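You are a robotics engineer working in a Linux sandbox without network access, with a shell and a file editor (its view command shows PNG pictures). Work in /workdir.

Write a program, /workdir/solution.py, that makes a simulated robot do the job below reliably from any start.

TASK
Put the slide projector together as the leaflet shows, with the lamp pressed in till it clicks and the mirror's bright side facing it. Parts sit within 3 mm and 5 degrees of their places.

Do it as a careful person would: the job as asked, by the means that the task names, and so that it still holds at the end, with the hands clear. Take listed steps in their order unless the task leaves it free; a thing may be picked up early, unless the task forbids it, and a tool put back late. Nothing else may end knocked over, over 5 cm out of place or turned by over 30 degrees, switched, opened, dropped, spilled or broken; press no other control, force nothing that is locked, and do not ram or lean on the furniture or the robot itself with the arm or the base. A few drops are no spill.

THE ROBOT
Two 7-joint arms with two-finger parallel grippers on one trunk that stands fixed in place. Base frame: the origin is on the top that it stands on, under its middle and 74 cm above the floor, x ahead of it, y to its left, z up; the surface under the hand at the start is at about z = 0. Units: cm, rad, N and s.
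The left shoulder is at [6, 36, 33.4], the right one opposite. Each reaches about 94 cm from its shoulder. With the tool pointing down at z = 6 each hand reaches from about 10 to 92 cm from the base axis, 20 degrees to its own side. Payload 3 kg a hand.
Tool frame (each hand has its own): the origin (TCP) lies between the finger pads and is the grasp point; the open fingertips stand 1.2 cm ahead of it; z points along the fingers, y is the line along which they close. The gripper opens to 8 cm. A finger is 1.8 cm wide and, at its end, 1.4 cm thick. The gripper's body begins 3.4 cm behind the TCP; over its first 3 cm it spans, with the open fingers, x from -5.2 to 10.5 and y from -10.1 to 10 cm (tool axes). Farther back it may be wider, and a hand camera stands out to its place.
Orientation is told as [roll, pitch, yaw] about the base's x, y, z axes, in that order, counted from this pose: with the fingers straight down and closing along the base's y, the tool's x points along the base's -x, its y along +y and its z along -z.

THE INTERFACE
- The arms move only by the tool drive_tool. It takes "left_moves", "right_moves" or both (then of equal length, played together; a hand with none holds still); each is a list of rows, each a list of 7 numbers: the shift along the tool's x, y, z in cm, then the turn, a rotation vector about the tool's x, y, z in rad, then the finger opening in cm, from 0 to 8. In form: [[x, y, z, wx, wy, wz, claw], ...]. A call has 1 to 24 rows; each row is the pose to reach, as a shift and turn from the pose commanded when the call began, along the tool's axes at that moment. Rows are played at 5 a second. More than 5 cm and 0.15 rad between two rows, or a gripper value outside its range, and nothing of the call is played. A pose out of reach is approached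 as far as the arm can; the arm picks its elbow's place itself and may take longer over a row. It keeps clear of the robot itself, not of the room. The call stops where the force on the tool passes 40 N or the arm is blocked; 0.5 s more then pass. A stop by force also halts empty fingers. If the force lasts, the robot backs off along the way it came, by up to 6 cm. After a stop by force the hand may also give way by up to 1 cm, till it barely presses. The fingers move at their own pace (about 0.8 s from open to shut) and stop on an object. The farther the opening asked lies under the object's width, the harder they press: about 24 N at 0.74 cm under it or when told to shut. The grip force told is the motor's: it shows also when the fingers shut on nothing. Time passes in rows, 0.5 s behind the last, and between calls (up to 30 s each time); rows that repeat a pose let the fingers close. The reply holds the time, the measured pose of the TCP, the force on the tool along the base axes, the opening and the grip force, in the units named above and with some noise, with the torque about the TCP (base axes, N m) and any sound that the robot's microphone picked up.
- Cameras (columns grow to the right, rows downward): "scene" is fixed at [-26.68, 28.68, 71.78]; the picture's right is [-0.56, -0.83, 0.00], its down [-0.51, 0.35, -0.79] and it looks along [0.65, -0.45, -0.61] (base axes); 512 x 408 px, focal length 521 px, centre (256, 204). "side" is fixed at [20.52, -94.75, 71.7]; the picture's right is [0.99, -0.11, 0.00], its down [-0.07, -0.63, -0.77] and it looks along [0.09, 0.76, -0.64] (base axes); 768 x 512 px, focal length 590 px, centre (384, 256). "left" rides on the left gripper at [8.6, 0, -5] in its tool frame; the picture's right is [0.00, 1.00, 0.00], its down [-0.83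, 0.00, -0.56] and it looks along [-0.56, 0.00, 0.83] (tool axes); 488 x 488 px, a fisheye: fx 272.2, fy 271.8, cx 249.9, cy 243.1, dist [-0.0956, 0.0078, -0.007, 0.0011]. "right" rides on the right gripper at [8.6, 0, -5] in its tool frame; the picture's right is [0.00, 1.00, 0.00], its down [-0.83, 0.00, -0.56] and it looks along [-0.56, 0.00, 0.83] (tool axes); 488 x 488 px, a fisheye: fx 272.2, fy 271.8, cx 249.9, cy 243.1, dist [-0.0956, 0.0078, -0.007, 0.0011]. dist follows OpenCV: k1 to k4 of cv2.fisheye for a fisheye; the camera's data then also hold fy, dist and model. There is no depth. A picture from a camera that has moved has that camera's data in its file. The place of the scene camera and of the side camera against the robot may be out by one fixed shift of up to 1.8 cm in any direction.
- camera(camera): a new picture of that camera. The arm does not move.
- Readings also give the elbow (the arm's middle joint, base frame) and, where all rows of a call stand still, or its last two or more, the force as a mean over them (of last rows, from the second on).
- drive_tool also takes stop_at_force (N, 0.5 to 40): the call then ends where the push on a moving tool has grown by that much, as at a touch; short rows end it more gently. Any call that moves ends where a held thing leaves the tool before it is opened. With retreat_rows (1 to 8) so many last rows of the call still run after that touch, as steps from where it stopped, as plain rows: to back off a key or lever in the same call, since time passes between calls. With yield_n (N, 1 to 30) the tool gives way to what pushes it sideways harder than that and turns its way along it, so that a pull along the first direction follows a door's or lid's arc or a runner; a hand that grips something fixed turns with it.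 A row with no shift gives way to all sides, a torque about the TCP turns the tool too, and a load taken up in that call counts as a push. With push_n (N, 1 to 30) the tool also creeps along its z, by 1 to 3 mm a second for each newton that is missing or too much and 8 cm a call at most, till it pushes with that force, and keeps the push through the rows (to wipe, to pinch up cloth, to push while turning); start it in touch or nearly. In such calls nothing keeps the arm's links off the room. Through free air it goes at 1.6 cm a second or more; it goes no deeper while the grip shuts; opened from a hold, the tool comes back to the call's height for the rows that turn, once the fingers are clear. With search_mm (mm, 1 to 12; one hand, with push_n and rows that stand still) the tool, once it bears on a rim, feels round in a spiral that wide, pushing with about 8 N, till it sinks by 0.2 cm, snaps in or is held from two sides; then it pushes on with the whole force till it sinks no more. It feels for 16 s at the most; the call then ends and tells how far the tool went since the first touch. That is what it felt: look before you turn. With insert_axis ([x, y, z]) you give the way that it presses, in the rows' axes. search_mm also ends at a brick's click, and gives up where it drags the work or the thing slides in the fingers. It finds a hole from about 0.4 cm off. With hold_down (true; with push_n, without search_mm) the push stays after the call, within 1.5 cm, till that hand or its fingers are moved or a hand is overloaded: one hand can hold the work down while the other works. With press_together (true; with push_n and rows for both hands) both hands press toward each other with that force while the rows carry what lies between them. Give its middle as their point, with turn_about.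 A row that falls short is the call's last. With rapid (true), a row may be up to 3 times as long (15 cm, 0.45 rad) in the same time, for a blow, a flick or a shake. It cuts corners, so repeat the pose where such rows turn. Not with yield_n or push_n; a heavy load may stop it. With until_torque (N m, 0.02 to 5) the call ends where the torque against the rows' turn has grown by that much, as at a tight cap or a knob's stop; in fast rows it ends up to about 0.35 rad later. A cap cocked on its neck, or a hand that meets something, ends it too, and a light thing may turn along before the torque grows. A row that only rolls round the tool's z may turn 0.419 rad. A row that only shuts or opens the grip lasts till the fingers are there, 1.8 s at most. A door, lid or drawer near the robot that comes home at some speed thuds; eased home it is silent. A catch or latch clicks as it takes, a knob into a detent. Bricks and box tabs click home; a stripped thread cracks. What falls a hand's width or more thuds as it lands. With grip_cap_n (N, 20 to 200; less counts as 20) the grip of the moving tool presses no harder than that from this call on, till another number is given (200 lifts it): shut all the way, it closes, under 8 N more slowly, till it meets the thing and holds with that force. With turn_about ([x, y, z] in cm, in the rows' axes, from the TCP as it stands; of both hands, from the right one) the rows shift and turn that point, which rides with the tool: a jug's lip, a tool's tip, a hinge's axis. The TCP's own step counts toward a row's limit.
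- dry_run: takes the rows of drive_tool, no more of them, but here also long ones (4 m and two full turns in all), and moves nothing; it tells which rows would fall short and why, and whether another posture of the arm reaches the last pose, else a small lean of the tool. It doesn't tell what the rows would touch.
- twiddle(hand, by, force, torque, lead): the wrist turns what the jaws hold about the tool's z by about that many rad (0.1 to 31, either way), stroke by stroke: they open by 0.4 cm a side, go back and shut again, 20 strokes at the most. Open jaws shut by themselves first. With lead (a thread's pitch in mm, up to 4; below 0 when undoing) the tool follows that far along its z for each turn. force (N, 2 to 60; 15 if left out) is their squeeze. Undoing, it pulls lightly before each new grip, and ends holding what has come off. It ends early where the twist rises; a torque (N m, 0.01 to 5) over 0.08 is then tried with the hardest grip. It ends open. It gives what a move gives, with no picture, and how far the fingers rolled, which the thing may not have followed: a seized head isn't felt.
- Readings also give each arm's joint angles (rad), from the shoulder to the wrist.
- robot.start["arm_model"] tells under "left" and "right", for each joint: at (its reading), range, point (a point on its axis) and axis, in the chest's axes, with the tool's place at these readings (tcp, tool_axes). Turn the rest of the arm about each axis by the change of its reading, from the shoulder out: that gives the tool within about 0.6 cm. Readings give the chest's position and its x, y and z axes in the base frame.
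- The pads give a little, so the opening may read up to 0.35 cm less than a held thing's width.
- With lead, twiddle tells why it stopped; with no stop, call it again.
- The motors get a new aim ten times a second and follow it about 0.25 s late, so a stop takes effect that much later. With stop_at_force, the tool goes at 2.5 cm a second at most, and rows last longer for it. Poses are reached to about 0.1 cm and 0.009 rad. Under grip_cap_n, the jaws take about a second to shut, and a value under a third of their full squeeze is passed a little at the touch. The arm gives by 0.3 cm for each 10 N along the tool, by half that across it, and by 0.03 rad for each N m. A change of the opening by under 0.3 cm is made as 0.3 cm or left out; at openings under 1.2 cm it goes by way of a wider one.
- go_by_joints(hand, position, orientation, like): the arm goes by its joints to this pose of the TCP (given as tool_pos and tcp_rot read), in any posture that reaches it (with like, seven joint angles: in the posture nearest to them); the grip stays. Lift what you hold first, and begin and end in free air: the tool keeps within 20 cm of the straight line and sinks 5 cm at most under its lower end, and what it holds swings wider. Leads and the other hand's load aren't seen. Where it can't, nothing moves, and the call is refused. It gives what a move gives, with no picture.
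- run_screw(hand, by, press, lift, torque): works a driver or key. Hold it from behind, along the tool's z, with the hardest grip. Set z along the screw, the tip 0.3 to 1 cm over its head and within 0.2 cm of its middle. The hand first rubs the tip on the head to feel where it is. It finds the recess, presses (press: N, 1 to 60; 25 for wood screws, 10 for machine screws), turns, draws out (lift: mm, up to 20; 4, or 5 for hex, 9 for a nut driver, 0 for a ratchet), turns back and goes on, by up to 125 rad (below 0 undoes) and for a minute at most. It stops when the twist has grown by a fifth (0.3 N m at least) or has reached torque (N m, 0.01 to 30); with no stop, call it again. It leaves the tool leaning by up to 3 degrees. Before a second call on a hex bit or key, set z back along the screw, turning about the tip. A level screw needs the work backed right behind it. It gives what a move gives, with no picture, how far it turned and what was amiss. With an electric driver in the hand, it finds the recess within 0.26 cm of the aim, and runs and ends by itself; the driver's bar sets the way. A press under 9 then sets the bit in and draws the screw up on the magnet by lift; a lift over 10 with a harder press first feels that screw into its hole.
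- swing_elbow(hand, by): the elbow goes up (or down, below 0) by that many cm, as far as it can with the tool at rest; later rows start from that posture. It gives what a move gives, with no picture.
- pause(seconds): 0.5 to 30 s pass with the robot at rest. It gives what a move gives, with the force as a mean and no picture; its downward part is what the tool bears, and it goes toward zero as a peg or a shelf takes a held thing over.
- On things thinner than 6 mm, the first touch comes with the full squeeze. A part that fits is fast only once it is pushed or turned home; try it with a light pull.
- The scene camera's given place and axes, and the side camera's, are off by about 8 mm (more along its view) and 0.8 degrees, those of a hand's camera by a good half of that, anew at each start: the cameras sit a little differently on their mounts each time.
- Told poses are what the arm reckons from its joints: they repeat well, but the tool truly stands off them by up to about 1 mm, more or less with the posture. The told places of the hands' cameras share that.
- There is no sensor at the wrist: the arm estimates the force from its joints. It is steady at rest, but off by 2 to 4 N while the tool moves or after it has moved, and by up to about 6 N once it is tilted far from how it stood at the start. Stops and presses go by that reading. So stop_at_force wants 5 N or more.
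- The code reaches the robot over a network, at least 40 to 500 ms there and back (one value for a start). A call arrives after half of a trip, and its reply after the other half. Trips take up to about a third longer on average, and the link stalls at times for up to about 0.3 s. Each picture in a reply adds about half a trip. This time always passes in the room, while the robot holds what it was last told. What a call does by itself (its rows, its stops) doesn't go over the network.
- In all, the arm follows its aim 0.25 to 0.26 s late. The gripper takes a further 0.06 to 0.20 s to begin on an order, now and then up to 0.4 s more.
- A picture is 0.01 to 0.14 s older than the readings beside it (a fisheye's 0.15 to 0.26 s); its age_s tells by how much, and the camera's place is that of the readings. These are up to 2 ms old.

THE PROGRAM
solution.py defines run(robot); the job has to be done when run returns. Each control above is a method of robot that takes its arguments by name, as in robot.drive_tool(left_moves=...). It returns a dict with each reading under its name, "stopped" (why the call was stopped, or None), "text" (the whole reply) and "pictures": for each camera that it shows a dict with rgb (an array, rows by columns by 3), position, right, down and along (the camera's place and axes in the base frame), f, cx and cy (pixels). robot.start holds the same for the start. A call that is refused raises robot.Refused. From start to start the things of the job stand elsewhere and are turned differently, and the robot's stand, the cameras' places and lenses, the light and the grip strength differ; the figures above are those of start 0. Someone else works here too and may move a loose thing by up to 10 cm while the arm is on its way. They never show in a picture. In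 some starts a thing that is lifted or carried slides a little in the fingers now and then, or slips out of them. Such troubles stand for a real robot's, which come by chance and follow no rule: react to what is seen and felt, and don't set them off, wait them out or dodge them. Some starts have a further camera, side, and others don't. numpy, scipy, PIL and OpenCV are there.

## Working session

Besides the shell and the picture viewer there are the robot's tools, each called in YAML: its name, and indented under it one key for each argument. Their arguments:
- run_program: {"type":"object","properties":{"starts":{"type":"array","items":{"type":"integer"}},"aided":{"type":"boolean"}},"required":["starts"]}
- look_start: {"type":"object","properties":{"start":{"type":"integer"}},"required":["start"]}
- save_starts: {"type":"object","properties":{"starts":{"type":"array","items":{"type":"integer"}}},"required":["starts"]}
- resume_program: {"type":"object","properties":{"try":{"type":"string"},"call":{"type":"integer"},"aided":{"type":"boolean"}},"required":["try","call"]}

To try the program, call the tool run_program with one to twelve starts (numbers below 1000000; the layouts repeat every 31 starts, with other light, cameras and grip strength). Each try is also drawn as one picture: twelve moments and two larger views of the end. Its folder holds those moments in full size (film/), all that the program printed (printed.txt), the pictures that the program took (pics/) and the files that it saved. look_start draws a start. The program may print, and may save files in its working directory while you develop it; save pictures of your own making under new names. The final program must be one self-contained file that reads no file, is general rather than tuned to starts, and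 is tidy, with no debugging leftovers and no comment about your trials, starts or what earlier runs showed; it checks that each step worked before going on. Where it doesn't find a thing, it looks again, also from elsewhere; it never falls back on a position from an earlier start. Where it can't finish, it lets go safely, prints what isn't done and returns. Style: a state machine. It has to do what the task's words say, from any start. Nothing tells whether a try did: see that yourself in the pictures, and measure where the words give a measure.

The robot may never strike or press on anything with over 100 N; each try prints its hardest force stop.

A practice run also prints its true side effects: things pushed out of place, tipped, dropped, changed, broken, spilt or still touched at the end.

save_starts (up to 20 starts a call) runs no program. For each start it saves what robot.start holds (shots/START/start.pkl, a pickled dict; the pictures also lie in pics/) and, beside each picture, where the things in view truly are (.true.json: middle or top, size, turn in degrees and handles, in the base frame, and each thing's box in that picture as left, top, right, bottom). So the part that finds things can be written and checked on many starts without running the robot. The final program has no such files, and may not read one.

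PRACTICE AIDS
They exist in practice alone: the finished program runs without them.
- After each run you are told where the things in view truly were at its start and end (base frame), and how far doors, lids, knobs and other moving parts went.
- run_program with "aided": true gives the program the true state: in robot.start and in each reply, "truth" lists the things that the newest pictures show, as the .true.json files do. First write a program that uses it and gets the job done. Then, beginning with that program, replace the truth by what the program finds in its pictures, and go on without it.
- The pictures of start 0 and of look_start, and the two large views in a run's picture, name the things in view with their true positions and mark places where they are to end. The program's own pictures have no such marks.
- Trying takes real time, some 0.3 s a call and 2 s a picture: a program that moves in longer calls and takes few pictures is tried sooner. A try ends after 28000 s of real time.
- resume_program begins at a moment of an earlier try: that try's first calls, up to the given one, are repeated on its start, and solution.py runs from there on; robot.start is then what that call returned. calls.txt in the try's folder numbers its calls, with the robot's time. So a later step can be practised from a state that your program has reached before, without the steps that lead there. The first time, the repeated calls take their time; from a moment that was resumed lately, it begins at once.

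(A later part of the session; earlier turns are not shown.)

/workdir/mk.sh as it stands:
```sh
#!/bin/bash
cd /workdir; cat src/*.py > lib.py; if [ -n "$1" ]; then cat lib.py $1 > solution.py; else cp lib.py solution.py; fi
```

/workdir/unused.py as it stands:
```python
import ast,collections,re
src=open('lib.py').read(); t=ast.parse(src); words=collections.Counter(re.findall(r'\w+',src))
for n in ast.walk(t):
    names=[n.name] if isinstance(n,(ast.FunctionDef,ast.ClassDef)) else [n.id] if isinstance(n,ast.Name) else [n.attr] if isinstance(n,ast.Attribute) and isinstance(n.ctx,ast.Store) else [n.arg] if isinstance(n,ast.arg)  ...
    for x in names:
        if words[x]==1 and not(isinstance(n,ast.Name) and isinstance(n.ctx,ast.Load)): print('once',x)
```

run_program:
  starts: [146,147,148,149,150,151,152,153,154,155,156]

```text
start 146: the program ran to its end; ended at 498 s after 299 calls; force stops 0; side effects: none; picture: runs/039_start146/film.png
truly, at the start (base frame, cm): lamp mirror middle [41.1, 10.9, 4.3], turned -100.0 degrees; condenser lens middle [39.8, 3.0, 4.3], turned -100.0 degrees; heat filter middle [32.2, 12.4, 4.3], turned -100.0 degrees; condenser lens middle [30.9, 4.5, 4.3], turned -100.0 degrees; slide carrier middle [22.0, 6.0, 4.3], turned -100.0 degrees; lens barrel middle [19.3, -44.9, 2.9], turned 70.0 degrees; lamp hood middle [41.2, -51.1, 5.8], turned -174.0 degrees; projector lamp middle [24.2, -9.5, 1.3], turned -122.0 degrees; projector leaflet middle [60.8, -19.1, 13.3], turned -92.0 degrees; projector bed middle [33.7, -20.0, 2.9], turned -90.0 degrees; record player platter middle [98.5, 31.0, 12.7], turned to -0.0 degrees (shut 0.0, open 360.0); projector hood board middle [31.4, -52.1, 1.7], turned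 -96.0 degrees; projector glass board middle [31.6, 8.4, 1.1], turned -100.0 degrees; record player middle [103.0, 31.0, 10.3], turned 0.0 degrees
truly, at the end (base frame, cm): lamp mirror middle [33.7, -7.8, 5.9], turned -90.0 degrees; condenser lens middle [33.7, -15.2, 5.9], turned -90.0 degrees; heat filter middle [33.7, -18.7, 5.9], turned -90.0 degrees; condenser lens middle [33.7, -22.2, 5.9], turned -90.0 degrees; slide carrier middle [33.7, -26.2, 5.9], turned -90.0 degrees; lens barrel middle [33.8, -31.9, 5.4], turned -90.0 degrees; lamp hood middle [33.7, -15.1, 7.5], turned -90.0 degrees; projector lamp middle [33.7, -11.4, 5.8], turned 1.0 degrees
truly, parts that move: record player platter turns from 0 (shut) to 360 (open) degrees: -0 at the start, -0 to -0 on the way, -0 at the end
lamp: fitted
mirror: fitted
condenser: fitted
condenser: fitted
heat filter: fitted
hood: fitted
slide carrier: fitted
lens barrel: fitted
The projector is assembled.

start 147: the program ran to its end; ended at 586 s after 307 calls; force stops 0; side effects: none; picture: runs/039_start147/film.png
truly, at the start (base frame, cm): lamp mirror middle [42.7, 16.5, 4.3], turned -90.0 degrees; condenser lens middle [42.7, 8.5, 4.3], turned -90.0 degrees; heat filter middle [33.7, 16.5, 4.3], turned -90.0 degrees; condenser lens middle [33.7, 8.5, 4.3], turned -90.0 degrees; slide carrier middle [24.7, 8.5, 4.3], turned -90.0 degrees; lens barrel middle [20.2, -25.2, 2.1], turned 19.0 degrees; lamp hood middle [46.3, -47.0, 5.8], turned -14.0 degrees; projector lamp middle [42.2, -10.2, 1.3], turned 114.0 degrees; projector leaflet middle [60.4, -16.2, 13.3], turned -89.0 degrees; projector glass board middle [33.7, 12.5, 1.1], turned -90.0 degrees; projector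 bed middle [33.7, -15.0, 2.9], turned -90.0 degrees; projector hood board middle [31.9, -43.9, 1.7], turned -87.0 degrees
truly, at the end (base frame, cm): lamp mirror middle [33.7, -2.8, 5.9], turned -90.0 degrees; condenser lens middle [33.7, -10.2, 5.9], turned -90.0 degrees; heat filter middle [33.7, -13.7, 5.9], turned -90.0 degrees; condenser lens middle [33.7, -17.2, 5.9], turned -90.0 degrees; slide carrier middle [33.7, -21.2, 5.9], turned -90.0 degrees; lens barrel middle [33.7, -26.9, 5.4], turned -90.0 degrees; lamp hood middle [33.7, -10.1, 7.5], turned -90.0 degrees; projector lamp middle [33.7, -6.4, 5.8], turned 16.0 degrees
lamp: fitted
mirror: fitted
condenser: fitted
condenser: fitted
heat filter: fitted
hood: fitted
slide carrier: fitted
lens barrel: fitted
The projector is assembled.

start 148: the program ran to its end; ended at 640 s after 324 calls; force stops 0; side effects: none; picture: runs/039_start148/film.png
truly, at the start (base frame, cm): lamp mirror middle [41.7, 16.2, 4.3], turned -95.0 degrees; condenser lens middle [41.0, 8.2, 4.3], turned -95.0 degrees; heat filter middle [32.8, 16.9, 4.3], turned -95.0 degrees; condenser lens middle [32.1, 8.9, 4.3], turned -95.0 degrees; slide carrier middle [23.1, 9.7, 4.3], turned -95.0 degrees; lens barrel middle [23.8, -48.6, 2.9], turned -99.0 degrees; lamp hood middle [45.0, -44.5, 5.8], turned -157.0 degrees; projector lamp middle [23.4, 14.0, 2.1], turned -24.0 degrees; projector leaflet middle [60.2, -15.0, 13.3], turned -90.0 degrees; projector glass board middle [32.4, 12.9, 1.1], turned -95.0 degrees; projector bed middle [33.7, -15.0, 2.9], turned -90.0 degrees; projector hood board middle [33.4, -43.3, 1.7], turned -89.0 degrees
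truly, at the end (base frame, cm): lamp mirror middle [33.7, -2.8, 5.9], turned -90.0 degrees; condenser lens middle [33.6, -10.2, 5.9], turned -90.0 degrees; heat filter middle [33.6, -13.7, 5.9], turned -90.0 degrees; condenser lens middle [33.7, -17.2, 5.9], turned -90.0 degrees; slide carrier middle [33.7, -21.2, 5.9], turned -90.0 degrees; lens barrel middle [33.7, -26.9, 5.4], turned -90.0 degrees; lamp hood middle [33.7, -10.1, 7.5], turned -90.0 degrees; projector lamp middle [33.7, -6.4, 5.8], turned 43.0 degrees
lamp: fitted
mirror: fitted
condenser: fitted
condenser: fitted
heat filter: fitted
hood: fitted
slide carrier: fitted
lens barrel: fitted
The projector is assembled.

start 149: the program ran to its end; ended at 537 s after 312 calls; force stops 0; side effects: none; picture: runs/039_start149/film.png
truly, at the start (base frame, cm): lamp mirror middle [41.1, 5.9, 4.3], turned -92.0 degrees; condenser lens middle [40.8, -2.1, 4.3], turned -92.0 degrees; heat filter middle [32.1, 6.2, 4.3], turned -92.0 degrees; condenser lens middle [31.8, -1.8, 4.3], turned -92.0 degrees; slide carrier middle [22.8, -1.5, 4.3], turned -92.0 degrees; lens barrel middle [16.7, -47.4, 2.6], turned -68.0 degrees; lamp hood middle [42.2, -58.5, 5.8], turned -76.0 degrees; projector lamp middle [18.4, 14.9, 1.3], turned 126.0 degrees; projector hood board middle [30.9, -55.4, 1.7], turned -81.0 degrees; projector leaflet middle [60.8, -26.1, 13.3], turned -88.0 degrees; projector glass board middle [31.9, 2.2, 1.1], turned -92.0 degrees; projector bed middle [33.7, -25.0, 2.9], turned -90.0 degrees
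truly, at the end (base frame, cm): lamp mirror middle [33.7, -12.8, 5.9], turned -90.0 degrees; condenser lens middle [33.7, -20.2, 5.9], turned -90.0 degrees; heat filter middle [33.6, -23.7, 5.9], turned -90.0 degrees; condenser lens middle [33.7, -27.2, 5.9], turned -90.0 degrees; slide carrier middle [33.7, -31.2, 5.9], turned -90.0 degrees; lens barrel middle [33.6, -36.9, 5.4], turned -90.0 degrees; lamp hood middle [33.7, -20.1, 7.5], turned -90.0 degrees; projector lamp middle [33.7, -16.4, 5.8], turned -84.0 degrees
lamp: fitted
mirror: it lies otherwise than planned for
mirror: fitted
condenser: fitted
condenser: fitted
heat filter: fitted
hood: fitted
slide carrier: fitted
lens barrel: it has slipped out of the fingers
lens barrel: fitted
The projector is assembled.

start 150: the program ran to its end; ended at 744 s after 397 calls; force stops 0; side effects: none; picture: runs/039_start150/film.png
truly, at the start (base frame, cm): lamp mirror middle [42.2, 6.4, 4.3], turned -93.0 degrees; condenser lens middle [41.8, -1.6, 4.3], turned -93.0 degrees; heat filter middle [33.2, 6.8, 4.3], turned -93.0 degrees; condenser lens middle [32.8, -1.1, 4.3], turned -93.0 degrees; slide carrier middle [23.8, -0.7, 4.3], turned -93.0 degrees; lens barrel middle [23.3, -44.9, 2.9], turned -10.0 degrees; lamp hood middle [23.0, -62.2, 5.7], turned -169.0 degrees; projector lamp middle [19.4, 10.7, 2.1], turned -134.0 degrees; projector hood board middle [32.4, -52.7, 1.7], turned -90.0 degrees; projector leaflet middle [61.6, -24.4, 13.3], turned -90.0 degrees; projector bed middle [33.7, -25.0, 2.9], turned -90.0 degrees; projector glass board middle [33.0, 2.9, 1.1], turned -93.0 degrees
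truly, at the end (base frame, cm): lamp mirror middle [33.7, -12.8, 5.9], turned -90.0 degrees; condenser lens middle [33.7, -20.2, 5.9], turned -90.0 degrees; heat filter middle [33.7, -23.7, 5.9], turned -90.0 degrees; condenser lens middle [33.7, -27.2, 5.9], turned -90.0 degrees; slide carrier middle [33.7, -31.2, 5.9], turned -90.0 degrees; lens barrel middle [33.8, -36.9, 5.4], turned -90.0 degrees; lamp hood middle [33.7, -20.2, 7.5], turned -90.0 degrees; projector lamp middle [33.7, -16.4, 5.8], turned 15.0 degrees
truly, parts that move: record player platter turns from 0 (shut) to 360 (open) degrees: -0 at the start, -0 to -0 on the way, -0 at the end
lamp: fitted
mirror: it lies otherwise than planned for
mirror: fitted
condenser: fitted
condenser: it has slipped out of the fingers
condenser: fitted
heat filter: fitted
hood: fitted
slide carrier: fitted
lens barrel: fitted
The projector is assembled.

start 151: the program ran to its end; ended at 759 s after 378 calls; force stops 0; side effects: none; picture: runs/039_start151/film.png
truly, at the start (base frame, cm): lamp mirror middle [41.3, 6.4, 4.3], turned -93.0 degrees; condenser lens middle [40.8, -1.6, 4.3], turned -93.0 degrees; heat filter middle [32.3, 6.9, 4.3], turned -93.0 degrees; condenser lens middle [31.9, -1.1, 4.3], turned -93.0 degrees; slide carrier middle [22.9, -0.5, 4.3], turned -93.0 degrees; lens barrel middle [17.6, -44.7, 2.7], turned 122.0 degrees; lamp hood middle [20.9, -61.0, 5.8], turned -7.0 degrees; projector lamp middle [46.2, -21.1, 1.3], turned -2.0 degrees; projector leaflet middle [60.2, -25.0, 13.3], turned -90.0 degrees; projector glass board middle [32.1, 2.9, 1.1], turned -93.0 degrees; projector bed middle [33.7, -25.0, 2.9], turned -90.0 degrees; projector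 hood board middle [31.2, -56.0, 1.7], turned -101.0 degrees
truly, at the end (base frame, cm): lamp mirror middle [33.7, -12.8, 5.9], turned -90.0 degrees; condenser lens middle [33.7, -20.2, 5.9], turned -90.0 degrees; heat filter middle [33.7, -23.7, 5.9], turned -90.0 degrees; condenser lens middle [33.7, -27.2, 5.9], turned -90.0 degrees; slide carrier middle [33.7, -31.2, 5.9], turned -90.0 degrees; lens barrel middle [33.8, -36.9, 5.4], turned -90.0 degrees; lamp hood middle [33.7, -20.1, 7.5], turned -90.0 degrees; projector lamp middle [33.7, -16.4, 5.8], turned 41.0 degrees
truly, parts that move: record player platter turns from 0 (shut) to 360 (open) degrees: -0 at the start, -0 to -0 on the way, -0 at the end
lamp: fitted
mirror: it lies otherwise than planned for
mirror: fitted
condenser: fitted
condenser: fitted
heat filter: fitted
hood: fitted
slide carrier: fitted
lens barrel: fitted
The projector is assembled.

start 152: the program ran to its end; ended at 559 s after 322 calls; force stops 0; side effects: none; picture: runs/039_start152/film.png
truly, at the start (base frame, cm): lamp mirror middle [41.1, 17.3, 4.3], turned -89.0 degrees; condenser lens middle [41.2, 9.3, 4.3], turned -89.0 degrees; heat filter middle [32.1, 17.1, 4.3], turned -89.0 degrees; condenser lens middle [32.2, 9.1, 4.3], turned -89.0 degrees; slide carrier middle [23.2, 8.9, 4.3], turned -89.0 degrees; lens barrel middle [23.7, -52.5, 2.9], turned 105.0 degrees; lamp hood middle [42.8, -45.1, 5.8], turned 1.0 degrees; projector lamp middle [43.6, -9.1, 1.3], turned -15.0 degrees; projector leaflet middle [60.5, -16.4, 13.3], turned -90.0 degrees; projector bed middle [33.7, -15.0, 2.9], turned -90.0 degrees; projector glass board middle [32.2, 13.1, 1.1], turned -89.0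 degrees; projector hood board middle [33.1, -43.6, 1.7], turned -85.0 degrees
truly, at the end (base frame, cm): lamp mirror middle [33.7, -2.8, 5.9], turned -90.0 degrees; condenser lens middle [33.7, -10.2, 5.9], turned -90.0 degrees; heat filter middle [33.7, -13.7, 5.9], turned -90.0 degrees; condenser lens middle [33.7, -17.2, 5.9], turned -90.0 degrees; slide carrier middle [33.7, -21.2, 5.9], turned -90.0 degrees; lens barrel middle [33.7, -26.9, 5.4], turned -90.0 degrees; lamp hood middle [33.7, -10.0, 7.5], turned -90.0 degrees; projector lamp middle [33.7, -6.4, 5.8], turned -46.0 degrees
truly, parts that move: record player platter turns from 0 (shut) to 360 (open) degrees: -0 at the start, -0 to -0 on the way, -0 at the end
lamp: fitted
mirror: it has slipped out of the fingers
mirror: fitted
condenser: fitted
condenser: fitted
heat filter: fitted
hood: fitted
slide carrier: fitted
lens barrel: fitted
The projector is assembled.

start 153: the program ran to its end; ended at 615 s after 348 calls; force stops 0; side effects: none; picture: runs/039_start153/film.png
truly, at the start (base frame, cm): lamp mirror middle [42.7, 16.5, 4.3], turned -90.0 degrees; condenser lens middle [42.7, 8.5, 4.3], turned -90.0 degrees; heat filter middle [33.7, 16.5, 4.3], turned -90.0 degrees; condenser lens middle [33.7, 8.5, 4.3], turned -90.0 degrees; slide carrier middle [24.7, 8.5, 4.3], turned -90.0 degrees; lens barrel middle [16.6, -24.3, 2.1], turned -51.0 degrees; lamp hood middle [39.5, -56.0, 5.8], turned -64.0 degrees; projector lamp middle [40.6, 23.6, 1.4], turned 159.0 degrees; projector leaflet middle [61.0, -17.7, 13.3], turned -91.0 degrees; projector bed middle [33.7, -15.0, 2.9], turned -90.0 degrees; projector hood board middle [31.8, -47.0,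 1.7], turned -94.0 degrees; projector glass board middle [33.7, 12.5, 1.1], turned -90.0 degrees
truly, at the end (base frame, cm): lamp mirror middle [33.7, -2.8, 5.9], turned -90.0 degrees; condenser lens middle [33.7, -10.2, 5.9], turned -90.0 degrees; heat filter middle [33.7, -13.7, 5.9], turned -90.0 degrees; condenser lens middle [33.7, -17.2, 5.9], turned -90.0 degrees; slide carrier middle [33.7, -21.2, 5.9], turned -90.0 degrees; lens barrel middle [33.6, -26.9, 5.4], turned -90.0 degrees; lamp hood middle [33.7, -10.0, 7.5], turned -90.0 degrees; projector lamp middle [33.7, -6.4, 5.8], turned 4.0 degrees
truly, parts that move: record player platter turns from 0 (shut) to 360 (open) degrees: -0 at the start, -0 to -0 on the way, -0 at the end
lamp: fitted
mirror: fitted
condenser: fitted
condenser: fitted
heat filter: fitted
hood: fitted
slide carrier: fitted
lens barrel: fitted
The projector is assembled.

start 154: the program ran to its end; ended at 581 s after 312 calls; force stops 0; side effects: none; picture: runs/039_start154/film.png
truly, at the start (base frame, cm): lamp mirror middle [41.5, 11.1, 4.3], turned -97.0 degrees; condenser lens middle [40.5, 3.2, 4.3], turned -97.0 degrees; heat filter middle [32.6, 12.2, 4.3], turned -97.0 degrees; condenser lens middle [31.6, 4.3, 4.3], turned -97.0 degrees; slide carrier middle [22.7, 5.4, 4.3], turned -97.0 degrees; lens barrel middle [23.6, -42.9, 2.9], turned 132.0 degrees; lamp hood middle [38.3, -52.9, 5.9], turned -132.0 degrees; projector lamp middle [32.5, -3.0, 1.3], turned -89.0 degrees; projector leaflet middle [60.6, -22.7, 13.3], turned -88.0 degrees; projector bed middle [33.7, -20.0, 2.9], turned -90.0 degrees; projector glass board middle [32.1, 8.2, 1.1], turned -97.0 degrees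; projector hood board middle [32.0, -50.9, 1.7], turned -88.0 degrees
truly, at the end (base frame, cm): lamp mirror middle [33.7, -7.8, 5.9], turned -90.0 degrees; condenser lens middle [33.7, -15.2, 5.9], turned -90.0 degrees; heat filter middle [33.7, -18.7, 5.9], turned -90.0 degrees; condenser lens middle [33.7, -22.2, 5.9], turned -90.0 degrees; slide carrier middle [33.7, -26.2, 5.9], turned -90.0 degrees; lens barrel middle [33.8, -31.9, 5.4], turned -90.0 degrees; lamp hood middle [33.7, -15.0, 7.5], turned -90.0 degrees; projector lamp middle [33.7, -11.4, 5.8], turned 117.0 degrees
truly, parts that move: record player platter turns from 0 (shut) to 360 (open) degrees: -0 at the start, -0 to -0 on the way, -0 at the end
lamp: fitted
mirror: fitted
condenser: fitted
condenser: fitted
heat filter: fitted
hood: fitted
slide carrier: fitted
lens barrel: fitted
The projector is assembled.

start 155: the program ran to its end; ended at 804 s after 424 calls; force stops 0; side effects: none; picture: runs/039_start155/film.png
truly, at the start (base frame, cm): lamp mirror middle [34.5, 12.5, 4.3], turned -85.0 degrees; condenser lens middle [35.2, 4.6, 4.3], turned -85.0 degrees; heat filter middle [25.6, 11.7, 4.3], turned -85.0 degrees; condenser lens middle [26.3, 3.7, 4.3], turned -85.0 degrees; slide carrier middle [17.3, 2.9, 4.3], turned -85.0 degrees; lens barrel middle [34.7, -40.3, 2.9], turned 0.0 degrees; lamp hood middle [39.7, -53.9, 5.8], turned -161.0 degrees; projector lamp middle [43.3, 9.4, 1.3], turned -129.0 degrees; projector leaflet middle [55.5, -21.5, 13.3], turned -91.0 degrees; projector hood board middle [28.6, -47.5, 1.7], turned -91.0 degrees; projector bed middle [28.7, -20.0, 2.9], turned -90.0 degrees; projector glass board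 middle [25.9, 7.7, 1.1], turned -85.0 degrees
truly, at the end (base frame, cm): lamp mirror middle [28.7, -7.8, 5.9], turned -90.0 degrees; condenser lens middle [28.7, -22.2, 5.9], turned -90.0 degrees; heat filter middle [28.7, -18.7, 5.9], turned -90.0 degrees; condenser lens middle [28.7, -15.2, 5.9], turned -90.0 degrees; slide carrier middle [28.7, -26.2, 5.9], turned -90.0 degrees; lens barrel middle [28.7, -31.9, 5.4], turned -90.0 degrees; lamp hood middle [28.7, -15.1, 7.5], turned -90.0 degrees; projector lamp middle [28.7, -11.4, 5.8], turned -17.0 degrees
truly, parts that move: record player platter turns from 0 (shut) to 360 (open) degrees: -0 at the start, -0 to -0 on the way, -0 at the end
lamp: it hung badly and was laid down
lamp: fitted
mirror: fitted
condenser: fitted
condenser: fitted
heat filter: fitted
hood: fitted
slide carrier: fitted
lens barrel: it does not go in
lens barrel: it does not go in
lens barrel: fitted
lens barrel: it does not sit in its place
lens barrel: it does not go in
lens barrel: it does not go in
lens barrel: fitted
The projector is assembled.

start 156: the program ran to its end; ended at 565 s after 317 calls; force stops 0; side effects: none; picture: runs/039_start156/film.png
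truly, at the start (base frame, cm): lamp mirror middle [41.8, 17.5, 4.3], turned -88.0 degrees; condenser lens middle [42.0, 9.5, 4.3], turned -88.0 degrees; heat filter middle [32.8, 17.2, 4.3], turned -88.0 degrees; condenser lens middle [33.0, 9.2, 4.3], turned -88.0 degrees; slide carrier middle [24.1, 8.9, 4.3], turned -88.0 degrees; lens barrel middle [26.9, -36.5, 2.9], turned 102.0 degrees; lamp hood middle [42.0, -50.5, 5.8], turned 169.0 degrees; projector lamp middle [17.5, 7.2, 2.0], turned -176.0 degrees; projector leaflet middle [60.4, -14.3, 13.3], turned -92.0 degrees; record player platter middle [98.5, 36.0, 12.7], turned to -0.0 degrees (shut 0.0, open 360.0); projector glass board middle [32.9, 13.2, 1.1], turned -88.0 degrees; projector bed middle [33.7, -15.0, 2.9], turned -90.0 degrees; projector hood board middle [31.2, -44.2, 1.7], turned -92.0 degrees; record player middle [103.0, 36.0, 10.3], turned 0.0 degrees
truly, at the end (base frame, cm): lamp mirror middle [33.7, -2.8, 5.9], turned -90.0 degrees; condenser lens middle [33.7, -10.2, 5.9], turned -90.0 degrees; heat filter middle [33.7, -13.7, 5.9], turned -90.0 degrees; condenser lens middle [33.7, -17.2, 5.9], turned -90.0 degrees; slide carrier middle [33.7, -21.2, 5.9], turned -90.0 degrees; lens barrel middle [33.7, -26.9, 5.4], turned -90.0 degrees; lamp hood middle [33.7, -10.0, 7.5], turned -90.0 degrees; projector lamp middle [33.7, -6.4, 5.8], turned 18.0 degrees
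truly, parts that move: record player platter turns from 0 (shut) to 360 (open) degrees: -0 at the start, -0 to -0 on the way, -0 at the end
lamp: fitted
mirror: fitted
condenser: fitted
condenser: fitted
heat filter: fitted
hood: fitted
slide carrier: fitted
lens barrel: fitted
The projector is assembled.
```

```bash
cd /workdir; md5sum solution.py final_v2.py; ./mk.sh tail.py
```

```text
26dacdacbab1f4a6e9fbf104de4baf50  solution.py
26dacdacbab1f4a6e9fbf104de4baf50  final_v2.py
```

run_program:
  starts: [155,186,217]
  aided: true

```text
start 155: the program ran to its end; ended at 641 s after 332 calls; force stops 0; side effects: none; picture: runs/040_start155/film.png
truly, at the start (base frame, cm): lamp mirror middle [34.5, 12.5, 4.3], turned -85.0 degrees; condenser lens middle [35.2, 4.6, 4.3], turned -85.0 degrees; heat filter middle [25.6, 11.7, 4.3], turned -85.0 degrees; condenser lens middle [26.3, 3.7, 4.3], turned -85.0 degrees; slide carrier middle [17.3, 2.9, 4.3], turned -85.0 degrees; lens barrel middle [34.7, -40.3, 2.9], turned 0.0 degrees; lamp hood middle [39.7, -53.9, 5.8], turned -161.0 degrees; projector lamp middle [43.3, 9.4, 1.3], turned -129.0 degrees; projector leaflet middle [55.5, -21.5, 13.3], turned -91.0 degrees; projector hood board middle [28.6, -47.5, 1.7], turned -91.0 degrees; projector bed middle [28.7, -20.0, 2.9], turned -90.0 degrees; projector glass board middle [25.9, 7.7, 1.1], turned -85.0 degrees
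truly, at the end (base frame, cm): lamp mirror middle [28.7, -7.8, 5.9], turned -90.0 degrees; condenser lens middle [28.7, -22.2, 5.9], turned -90.0 degrees; heat filter middle [28.6, -18.7, 5.9], turned -90.0 degrees; condenser lens middle [28.7, -15.2, 5.9], turned -90.0 degrees; slide carrier middle [28.7, -26.2, 5.9], turned -90.0 degrees; lens barrel middle [28.7, -31.9, 5.4], turned -90.0 degrees; lamp hood middle [28.7, -15.1, 7.5], turned -90.0 degrees; projector lamp middle [28.7, -11.4, 5.8], turned 18.0 degrees
truly, parts that move: record player platter turns from 0 (shut) to 360 (open) degrees: -0 at the start, -0 to -0 on the way, -0 at the end
lamp: it hung badly and was laid down
lamp: fitted
mirror: fitted
condenser: fitted
condenser: fitted
heat filter: fitted
hood: fitted
slide carrier: fitted
lens barrel: fitted
The projector is assembled.

start 186: the program ran to its end; ended at 666 s after 359 calls; force stops 0; side effects: none; picture: runs/040_start186/film.png
truly, at the start (base frame, cm): lamp mirror middle [34.5, 12.5, 4.3], turned -85.0 degrees; condenser lens middle [35.2, 4.6, 4.3], turned -85.0 degrees; heat filter middle [25.6, 11.7, 4.3], turned -85.0 degrees; condenser lens middle [26.3, 3.7, 4.3], turned -85.0 degrees; slide carrier middle [17.3, 2.9, 4.3], turned -85.0 degrees; lens barrel middle [34.7, -40.3, 2.9], turned 0.0 degrees; lamp hood middle [39.7, -53.9, 5.8], turned -161.0 degrees; projector lamp middle [43.3, 9.4, 1.3], turned -129.0 degrees; projector leaflet middle [55.5, -21.5, 13.3], turned -91.0 degrees; projector hood board middle [28.6, -47.5, 1.7], turned -91.0 degrees; projector glass board middle [25.9, 7.7, 1.1], turned -85.0 degrees; projector bed middle [28.7, -20.0, 2.9], turned -90.0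 degrees
truly, at the end (base frame, cm): lamp mirror middle [28.7, -7.8, 5.9], turned -90.0 degrees; condenser lens middle [28.7, -22.2, 5.9], turned -90.0 degrees; heat filter middle [28.7, -18.7, 5.9], turned -90.0 degrees; condenser lens middle [28.7, -15.2, 5.9], turned -90.0 degrees; slide carrier middle [28.7, -26.2, 5.9], turned -90.0 degrees; lens barrel middle [28.7, -31.9, 5.4], turned -90.0 degrees; lamp hood middle [28.7, -15.1, 7.5], turned -90.0 degrees; projector lamp middle [28.7, -11.4, 5.8], turned -27.0 degrees
truly, parts that move: record player platter turns from 0 (shut) to 360 (open) degrees: -0 at the start, -0 to -0 on the way, -0 at the end
lamp: it hung badly and was laid down
lamp: fitted
mirror: fitted
condenser: fitted
condenser: fitted
heat filter: fitted
hood: fitted
slide carrier: fitted
lens barrel: the jaws missed it
lens barrel: fitted
The projector is assembled.

start 217: the program ran to its end; ended at 615 s after 341 calls; force stops 0; side effects: none; picture: runs/040_start217/film.png
truly, at the start (base frame, cm): lamp mirror middle [34.5, 12.5, 4.3], turned -85.0 degrees; condenser lens middle [35.2, 4.6, 4.3], turned -85.0 degrees; heat filter middle [25.6, 11.7, 4.3], turned -85.0 degrees; condenser lens middle [26.3, 3.7, 4.3], turned -85.0 degrees; slide carrier middle [17.3, 2.9, 4.3], turned -85.0 degrees; lens barrel middle [34.7, -40.3, 2.9], turned 0.0 degrees; lamp hood middle [39.7, -53.9, 5.8], turned -161.0 degrees; projector lamp middle [43.3, 9.4, 1.3], turned -129.0 degrees; projector leaflet middle [55.5, -21.5, 13.3], turned -91.0 degrees; projector hood board middle [28.6, -47.5, 1.7], turned -91.0 degrees; projector bed middle [28.7, -20.0, 2.9], turned -90.0 degrees; projector glass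 board middle [25.9, 7.7, 1.1], turned -85.0 degrees
truly, at the end (base frame, cm): lamp mirror middle [28.7, -7.8, 5.9], turned -90.0 degrees; condenser lens middle [28.7, -22.2, 5.9], turned -90.0 degrees; heat filter middle [28.7, -18.7, 5.9], turned -90.0 degrees; condenser lens middle [28.7, -15.2, 5.9], turned -90.0 degrees; slide carrier middle [28.7, -26.2, 5.9], turned -90.0 degrees; lens barrel middle [28.7, -31.9, 5.4], turned -90.0 degrees; lamp hood middle [28.6, -15.1, 7.5], turned -90.0 degrees; projector lamp middle [28.7, -11.4, 5.8], turned -65.0 degrees
truly, parts that move: record player platter turns from 0 (shut) to 360 (open) degrees: -0 at the start, -0 to -0 on the way, -0 at the end
lamp: fitted
mirror: fitted
condenser: fitted
condenser: fitted
heat filter: fitted
hood: fitted
slide carrier: fitted
lens barrel: fitted
The projector is assembled.
```

```bash
cd /workdir; ./mk.sh; md5sum solution.py final_v2.py; wc -l solution.py; python unused.py; grep -n "truth\|open(" solution.py | head
```

```text
26dacdacbab1f4a6e9fbf104de4baf50  solution.py
26dacdacbab1f4a6e9fbf104de4baf50  final_v2.py
1969 solution.py
```

run_program:
  starts: [157,158,159,160,161,162,163,164,165,166]
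  aided: false

```text
start 157: the program ran to its end; ended at 579 s after 347 calls; force stops 0; side effects: none; picture: runs/041_start157/film.png
truly, at the start (base frame, cm): lamp mirror middle [40.0, 7.2, 4.3], turned -88.0 degrees; condenser lens middle [40.3, -0.8, 4.3], turned -88.0 degrees; heat filter middle [31.0, 6.8, 4.3], turned -88.0 degrees; condenser lens middle [31.3, -1.1, 4.3], turned -88.0 degrees; slide carrier middle [22.3, -1.5, 4.3], turned -88.0 degrees; lens barrel middle [19.2, -32.3, 2.1], turned 46.0 degrees; lamp hood middle [41.4, -65.9, 5.8], turned -60.0 degrees; projector lamp middle [17.0, 23.6, 1.3], turned -72.0 degrees; projector leaflet middle [60.3, -26.9, 13.3], turned -91.0 degrees; projector glass board middle [31.2, 2.8, 1.1], turned -88.0 degrees; projector bed middle [33.7, -25.0, 2.9], turned -90.0 degrees
truly, at the end (base frame, cm): lamp mirror middle [33.7, -12.8, 5.9], turned -90.0 degrees; condenser lens middle [33.7, -20.2, 5.9], turned -90.0 degrees; heat filter middle [33.7, -23.7, 5.9], turned -90.0 degrees; condenser lens middle [33.7, -27.2, 5.9], turned -90.0 degrees; slide carrier middle [33.7, -31.2, 5.9], turned -90.0 degrees; lens barrel middle [33.8, -36.9, 5.4], turned -90.0 degrees; lamp hood middle [33.7, -20.1, 7.5], turned -90.0 degrees
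truly, parts that move: record player platter turns from 0 (shut) to 360 (open) degrees: -0 at the start, -0 to -0 on the way, -0 at the end
lamp: fitted
mirror: fitted
condenser: fitted
condenser: fitted
heat filter: fitted
hood: fitted
slide carrier: fitted
lens barrel: fitted
The projector is assembled.

start 158: the program ran to its end; ended at 810 s after 379 calls; force stops 0; side effects: none; picture: runs/041_start158/film.png
truly, at the start (base frame, cm): lamp mirror middle [42.7, 6.5, 4.3], turned -90.0 degrees; condenser lens middle [42.7, -1.5, 4.3], turned -90.0 degrees; heat filter middle [33.7, 6.5, 4.3], turned -90.0 degrees; condenser lens middle [33.7, -1.5, 4.3], turned -90.0 degrees; slide carrier middle [24.7, -1.5, 4.3], turned -90.0 degrees; lens barrel middle [20.4, -35.9, 2.1], turned -121.0 degrees; lamp hood middle [49.3, -53.9, 5.8], turned 168.0 degrees; projector lamp middle [30.1, 13.4, 1.3], turned 101.0 degrees; projector hood board middle [33.4, -53.8, 1.7], turned -93.0 degrees; projector leaflet middle [61.6, -23.2, 13.3], turned -90.0 degrees; projector glass board middle [33.7, 2.5, 1.1], turned -90.0 degrees; projector bed middle [33.7, -25.0, 2.9], turned -90.0 degrees
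truly, at the end (base frame, cm): lamp mirror middle [33.7, -12.8, 5.9], turned -90.0 degrees; condenser lens middle [33.7, -20.2, 5.9], turned -90.0 degrees; heat filter middle [33.7, -23.7, 5.9], turned -90.0 degrees; condenser lens middle [33.7, -27.2, 5.9], turned -90.0 degrees; slide carrier middle [33.7, -31.2, 5.9], turned -90.0 degrees; lens barrel middle [33.7, -36.9, 5.4], turned -90.0 degrees; lamp hood middle [33.7, -20.1, 7.5], turned -90.0 degrees; projector lamp middle [33.7, -16.4, 5.8], turned 1.0 degrees
truly, parts that move: record player platter turns from 0 (shut) to 360 (open) degrees: -0 at the start, -0 to -0 on the way, -0 at the end
lamp: fitted
mirror: it lies otherwise than planned for
mirror: fitted
condenser: fitted
condenser: fitted
heat filter: fitted
hood: fitted
slide carrier: fitted
lens barrel: the jaws missed it
lens barrel: fitted
The projector is assembled.

start 159: the program ran to its end; ended at 654 s after 346 calls; force stops 0; side effects: none; picture: runs/041_start159/film.png
truly, at the start (base frame, cm): lamp mirror middle [42.7, 16.5, 4.3], turned -90.0 degrees; condenser lens middle [42.7, 8.5, 4.3], turned -90.0 degrees; heat filter middle [33.7, 16.5, 4.3], turned -90.0 degrees; condenser lens middle [33.7, 8.5, 4.3], turned -90.0 degrees; slide carrier middle [24.7, 8.5, 4.3], turned -90.0 degrees; lens barrel middle [17.2, -50.8, 2.7], turned -177.0 degrees; lamp hood middle [38.5, -40.4, 5.9], turned 171.0 degrees; projector lamp middle [52.1, 7.9, 1.3], turned -69.0 degrees; projector leaflet middle [60.2, -15.0, 13.3], turned -90.0 degrees; projector hood board middle [32.6, -44.7, 1.7], turned -86.0 degrees; projector bed middle [33.7, -15.0, 2.9], turned -90.0 degrees; projector glass board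 middle [33.7, 12.5, 1.1], turned -90.0 degrees
truly, at the end (base frame, cm): lamp mirror middle [33.6, -2.8, 5.9], turned -90.0 degrees; condenser lens middle [33.7, -10.2, 5.9], turned -90.0 degrees; heat filter middle [33.6, -13.7, 5.9], turned -90.0 degrees; condenser lens middle [33.7, -17.2, 5.9], turned -90.0 degrees; slide carrier middle [33.7, -21.2, 5.9], turned -90.0 degrees; lens barrel middle [33.7, -26.9, 5.4], turned -90.0 degrees; lamp hood middle [33.7, -10.2, 7.5], turned -90.0 degrees; projector lamp middle [33.7, -6.4, 5.8], turned -149.0 degrees
truly, parts that move: record player platter turns from 0 (shut) to 360 (open) degrees: -0 at the start, -0 to -0 on the way, -0 at the end
lamp: it hung badly and was laid down
lamp: fitted
mirror: fitted
condenser: fitted
condenser: fitted
heat filter: fitted
hood: fitted
slide carrier: fitted
lens barrel: fitted
The projector is assembled.

start 160: the program ran to its end; ended at 618 s after 338 calls; force stops 0; side effects: none; picture: runs/041_start160/film.png
truly, at the start (base frame, cm): lamp mirror middle [41.9, 6.5, 4.3], turned -88.0 degrees; condenser lens middle [42.1, -1.5, 4.3], turned -88.0 degrees; heat filter middle [32.9, 6.2, 4.3], turned -88.0 degrees; condenser lens middle [33.1, -1.8, 4.3], turned -88.0 degrees; slide carrier middle [24.2, -2.0, 4.3], turned -88.0 degrees; lens barrel middle [20.5, -58.4, 2.9], turned 119.0 degrees; lamp hood middle [46.5, -57.2, 5.8], turned -168.0 degrees; projector lamp middle [25.6, 12.0, 1.6], turned 128.0 degrees; projector bed middle [33.7, -25.0, 2.9], turned -90.0 degrees; projector hood board middle [31.2, -54.0, 1.7], turned -91.0 degrees; projector leaflet middle [61.2, -25.0, 13.3], turned -90.0 degrees; projector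 glass board middle [33.0, 2.2, 1.1], turned -88.0 degrees
truly, at the end (base frame, cm): lamp mirror middle [33.7, -12.8, 5.9], turned -90.0 degrees; condenser lens middle [33.7, -20.2, 5.9], turned -90.0 degrees; heat filter middle [33.6, -23.7, 5.9], turned -90.0 degrees; condenser lens middle [33.7, -27.2, 5.9], turned -90.0 degrees; slide carrier middle [33.7, -31.2, 5.9], turned -90.0 degrees; lens barrel middle [33.7, -36.9, 5.4], turned -90.0 degrees; lamp hood middle [33.7, -20.0, 7.5], turned -90.0 degrees; projector lamp middle [33.7, -16.4, 5.8], turned -19.0 degrees
lamp: fitted
mirror: it lies otherwise than planned for
mirror: fitted
condenser: fitted
condenser: fitted
heat filter: fitted
hood: fitted
slide carrier: fitted
lens barrel: fitted
The projector is assembled.

start 161: the program ran to its end; ended at 528 s after 309 calls; force stops 0; side effects: none; picture: runs/041_start161/film.png
truly, at the start (base frame, cm): lamp mirror middle [42.7, 16.5, 4.3], turned -90.0 degrees; condenser lens middle [42.7, 8.5, 4.3], turned -90.0 degrees; heat filter middle [33.7, 16.5, 4.3], turned -90.0 degrees; condenser lens middle [33.7, 8.5, 4.3], turned -90.0 degrees; slide carrier middle [24.7, 8.5, 4.3], turned -90.0 degrees; lens barrel middle [33.0, -53.7, 2.9], turned -156.0 degrees; lamp hood middle [15.2, -16.6, 5.1], turned 71.0 degrees; projector lamp middle [13.0, 9.6, 1.3], turned -48.0 degrees; projector leaflet middle [60.2, -15.0, 13.3], turned -90.0 degrees; projector glass board middle [33.7, 12.5, 1.1], turned -90.0 degrees; projector bed middle [33.7, -15.0, 2.9], turned -90.0 degrees
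truly, at the end (base frame, cm): lamp mirror middle [33.7, -2.8, 5.9], turned -90.0 degrees; condenser lens middle [33.6, -10.2, 5.9], turned -90.0 degrees; heat filter middle [33.6, -13.7, 5.9], turned -90.0 degrees; condenser lens middle [33.7, -17.2, 5.9], turned -90.0 degrees; slide carrier middle [33.7, -21.2, 5.9], turned -90.0 degrees; lens barrel middle [33.6, -26.8, 5.4], turned -90.0 degrees; lamp hood middle [33.7, -10.1, 7.5], turned -90.0 degrees; projector lamp middle [33.7, -6.4, 5.8], turned 153.0 degrees
lamp: fitted
mirror: fitted
condenser: fitted
condenser: fitted
heat filter: fitted
hood: fitted
slide carrier: fitted
lens barrel: fitted
The projector is assembled.

start 162: the program ran to its end; ended at 596 s after 320 calls; force stops 0; side effects: none; picture: runs/041_start162/film.png
truly, at the start (base frame, cm): lamp mirror middle [42.7, 16.5, 4.3], turned -90.0 degrees; condenser lens middle [42.7, 8.5, 4.3], turned -90.0 degrees; heat filter middle [33.7, 16.5, 4.3], turned -90.0 degrees; condenser lens middle [33.7, 8.5, 4.3], turned -90.0 degrees; slide carrier middle [24.7, 8.5, 4.3], turned -90.0 degrees; lens barrel middle [44.2, -25.7, 2.1], turned 90.0 degrees; lamp hood middle [44.9, -54.0, 5.8], turned -15.0 degrees; projector lamp middle [48.3, 25.2, 1.3], turned 100.0 degrees; projector leaflet middle [60.1, -14.8, 13.3], turned -91.0 degrees; projector hood board middle [31.5, -47.0, 1.7], turned -97.0 degrees; projector bed middle [33.7, -15.0, 2.9], turned -90.0 degrees; projector glass board middle [33.7, 12.5, 1.1], turned -90.0 degrees
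truly, at the end (base frame, cm): lamp mirror middle [33.7, -2.8, 5.9], turned -90.0 degrees; condenser lens middle [33.7, -10.2, 5.9], turned -90.0 degrees; heat filter middle [33.7, -13.7, 5.9], turned -90.0 degrees; condenser lens middle [33.7, -17.2, 5.9], turned -90.0 degrees; slide carrier middle [33.7, -21.2, 5.9], turned -90.0 degrees; lens barrel middle [33.8, -26.9, 5.4], turned -90.0 degrees; lamp hood middle [33.7, -10.1, 7.5], turned -90.0 degrees; projector lamp middle [33.7, -6.4, 5.8], turned -59.0 degrees
lamp: fitted
mirror: fitted
condenser: fitted
condenser: fitted
heat filter: fitted
hood: fitted
slide carrier: fitted
lens barrel: it has slipped out of the fingers
lens barrel: fitted
The projector is assembled.

start 163: the program ran to its end; ended at 606 s after 326 calls; force stops 0; side effects: none; picture: runs/041_start163/film.png
truly, at the start (base frame, cm): lamp mirror middle [42.0, 16.8, 4.3], turned -88.0 degrees; condenser lens middle [42.2, 8.8, 4.3], turned -88.0 degrees; heat filter middle [33.0, 16.5, 4.3], turned -88.0 degrees; condenser lens middle [33.3, 8.5, 4.3], turned -88.0 degrees; slide carrier middle [24.3, 8.3, 4.3], turned -88.0 degrees; lens barrel middle [16.1, -20.7, 2.1], turned -172.0 degrees; lamp hood middle [39.6, -49.6, 5.9], turned -54.0 degrees; projector lamp middle [42.7, 26.4, 1.3], turned 171.0 degrees; projector leaflet middle [61.0, -15.7, 13.3], turned -90.0 degrees; projector bed middle [33.7, -15.0, 2.9], turned -90.0 degrees; projector glass board middle [33.1, 12.5, 1.1], turned -88.0 degrees; projector hood board middle [33.5, -47.0, 1.7], turned -88.0 degrees
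truly, at the end (base frame, cm): lamp mirror middle [33.7, -2.8, 5.9], turned -90.0 degrees; condenser lens middle [33.7, -10.2, 5.9], turned -90.0 degrees; heat filter middle [33.7, -13.7, 5.9], turned -90.0 degrees; condenser lens middle [33.7, -17.2, 5.9], turned -90.0 degrees; slide carrier middle [33.7, -21.2, 5.9], turned -90.0 degrees; lens barrel middle [33.7, -26.9, 5.4], turned -90.0 degrees; lamp hood middle [33.7, -10.1, 7.5], turned -90.0 degrees; projector lamp middle [33.7, -6.4, 5.8], turned -21.0 degrees
truly, parts that move: record player platter turns from 0 (shut) to 360 (open) degrees: -0 at the start, -0 to -0 on the way, -0 at the end
lamp: fitted
mirror: fitted
condenser: fitted
condenser: fitted
heat filter: fitted
hood: fitted
slide carrier: fitted
lens barrel: fitted
The projector is assembled.

start 164: the program ran to its end; ended at 831 s after 402 calls; force stops 0; side effects: none; picture: runs/041_start164/film.png
truly, at the start (base frame, cm): lamp mirror middle [32.7, 6.5, 4.3], turned -90.0 degrees; condenser lens middle [32.7, -1.5, 4.3], turned -90.0 degrees; heat filter middle [23.7, 6.5, 4.3], turned -90.0 degrees; condenser lens middle [23.7, -1.5, 4.3], turned -90.0 degrees; slide carrier middle [14.7, -1.5, 4.3], turned -90.0 degrees; lens barrel middle [9.3, -21.5, 2.2], turned 104.0 degrees; lamp hood middle [29.7, -61.9, 5.8], turned 54.0 degrees; projector lamp middle [35.0, -9.1, 1.3], turned 20.0 degrees; projector leaflet middle [51.3, -23.1, 13.3], turned -90.0 degrees; projector bed middle [23.7, -25.0, 2.9], turned -90.0 degrees; projector hood board middle [21.8, -54.6, 1.7], turned -84.0 degrees; projector glass board middle [23.7, 2.5, 1.1], turned -90.0 degrees
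truly, at the end (base frame, cm): lamp mirror middle [23.6, -12.7, 5.9], turned -90.0 degrees; condenser lens middle [23.6, -20.1, 5.9], turned -90.0 degrees; heat filter middle [23.6, -23.6, 5.9], turned 90.0 degrees; condenser lens middle [23.6, -27.1, 5.9], turned 90.0 degrees; slide carrier middle [23.6, -31.1, 5.9], turned 90.0 degrees; lens barrel middle [23.5, -36.8, 5.4], turned -90.0 degrees; lamp hood middle [23.6, -20.1, 7.5], turned -90.0 degrees; projector lamp middle [23.6, -16.3, 5.8], turned 5.0 degrees
truly, parts that move: record player platter turns from 0 (shut) to 360 (open) degrees: -0 at the start, -0 to -0 on the way, -0 at the end
lamp: fitted
mirror: fitted
condenser: fitted
condenser: fitted
heat filter: fitted
hood: fitted
slide carrier: fitted
lens barrel: fitted
The projector is assembled.

start 165: the program ran to its end; ended at 747 s after 418 calls; force stops 0; side effects: none; picture: runs/041_start165/film.png
truly, at the start (base frame, cm): lamp mirror middle [42.7, 6.5, 4.3], turned -90.0 degrees; condenser lens middle [42.7, -1.5, 4.3], turned -90.0 degrees; heat filter middle [33.7, 6.5, 4.3], turned -90.0 degrees; condenser lens middle [33.7, -1.5, 4.3], turned -90.0 degrees; slide carrier middle [24.7, -1.5, 4.3], turned -90.0 degrees; lens barrel middle [45.2, -35.9, 2.1], turned 96.0 degrees; lamp hood middle [36.7, -63.2, 5.8], turned 50.0 degrees; projector lamp middle [17.5, -13.3, 1.3], turned 59.0 degrees; projector leaflet middle [60.2, -25.0, 13.3], turned -90.0 degrees; projector hood board middle [33.1, -56.8, 1.7], turned -85.0 degrees; projector bed middle [33.7, -25.0, 2.9], turned -90.0 degrees; projector glass board middle [33.7, 2.5, 1.1], turned -90.0 degrees
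truly, at the end (base frame, cm): lamp mirror middle [33.7, -12.8, 5.9], turned -90.0 degrees; condenser lens middle [33.7, -20.2, 5.9], turned -90.0 degrees; heat filter middle [33.8, -23.7, 5.9], turned -90.0 degrees; condenser lens middle [33.7, -27.2, 5.9], turned -90.0 degrees; slide carrier middle [33.7, -31.2, 5.9], turned -90.0 degrees; lens barrel middle [33.8, -36.9, 5.4], turned -90.0 degrees; lamp hood middle [33.7, -20.1, 7.5], turned -90.0 degrees; projector lamp middle [33.7, -16.4, 5.8], turned -18.0 degrees
truly, parts that move: record player platter turns from 0 (shut) to 360 (open) degrees: -0 at the start, -0 to -0 on the way, -0 at the end
lamp: the jaws missed it
lamp: fitted
mirror: fitted
condenser: fitted
condenser: fitted
heat filter: fitted
hood: fitted
slide carrier: fitted
lens barrel: it lies otherwise than planned for
lens barrel: it has slipped out of the fingers
lens barrel: it does not go in
lens barrel: it does not go in
lens barrel: fitted
The projector is assembled.

start 166: the program ran to its end; ended at 477 s after 289 calls; force stops 0; side effects: none; picture: runs/041_start166/film.png
truly, at the start (base frame, cm): lamp mirror middle [42.7, 6.5, 4.3], turned -90.0 degrees; condenser lens middle [42.7, -1.5, 4.3], turned -90.0 degrees; heat filter middle [33.7, 6.5, 4.3], turned -90.0 degrees; condenser lens middle [33.7, -1.5, 4.3], turned -90.0 degrees; slide carrier middle [24.7, -1.5, 4.3], turned -90.0 degrees; lens barrel middle [17.6, -61.4, 2.9], turned -6.0 degrees; lamp hood middle [42.2, -63.7, 5.8], turned -102.0 degrees; projector lamp middle [36.1, 17.2, 1.3], turned 64.0 degrees; projector glass board middle [33.7, 2.5, 1.1], turned -90.0 degrees; projector leaflet middle [60.7, -23.5, 13.3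], turned -89.0 degrees; projector bed middle [33.7, -25.0, 2.9], turned -90.0 degrees; projector hood board middle [31.0, -57.1, 1.7], turned -87.0 degrees
truly, at the end (base frame, cm): lamp mirror middle [33.6, -12.8, 5.9], turned -90.0 degrees; condenser lens middle [33.6, -20.2, 5.9], turned -90.0 degrees; heat filter middle [33.6, -23.7, 5.9], turned -90.0 degrees; condenser lens middle [33.7, -27.2, 5.9], turned -90.0 degrees; slide carrier middle [33.6, -31.2, 5.9], turned -90.0 degrees; lens barrel middle [33.7, -36.9, 5.4], turned -90.0 degrees; lamp hood middle [33.7, -20.1, 7.5], turned -90.0 degrees; projector lamp middle [33.7, -16.4, 5.8], turned 67.0 degrees
lamp: fitted
mirror: it lies otherwise than planned for
mirror: fitted
condenser: fitted
condenser: fitted
heat filter: fitted
hood: fitted
slide carrier: fitted
lens barrel: fitted
The projector is assembled.
```

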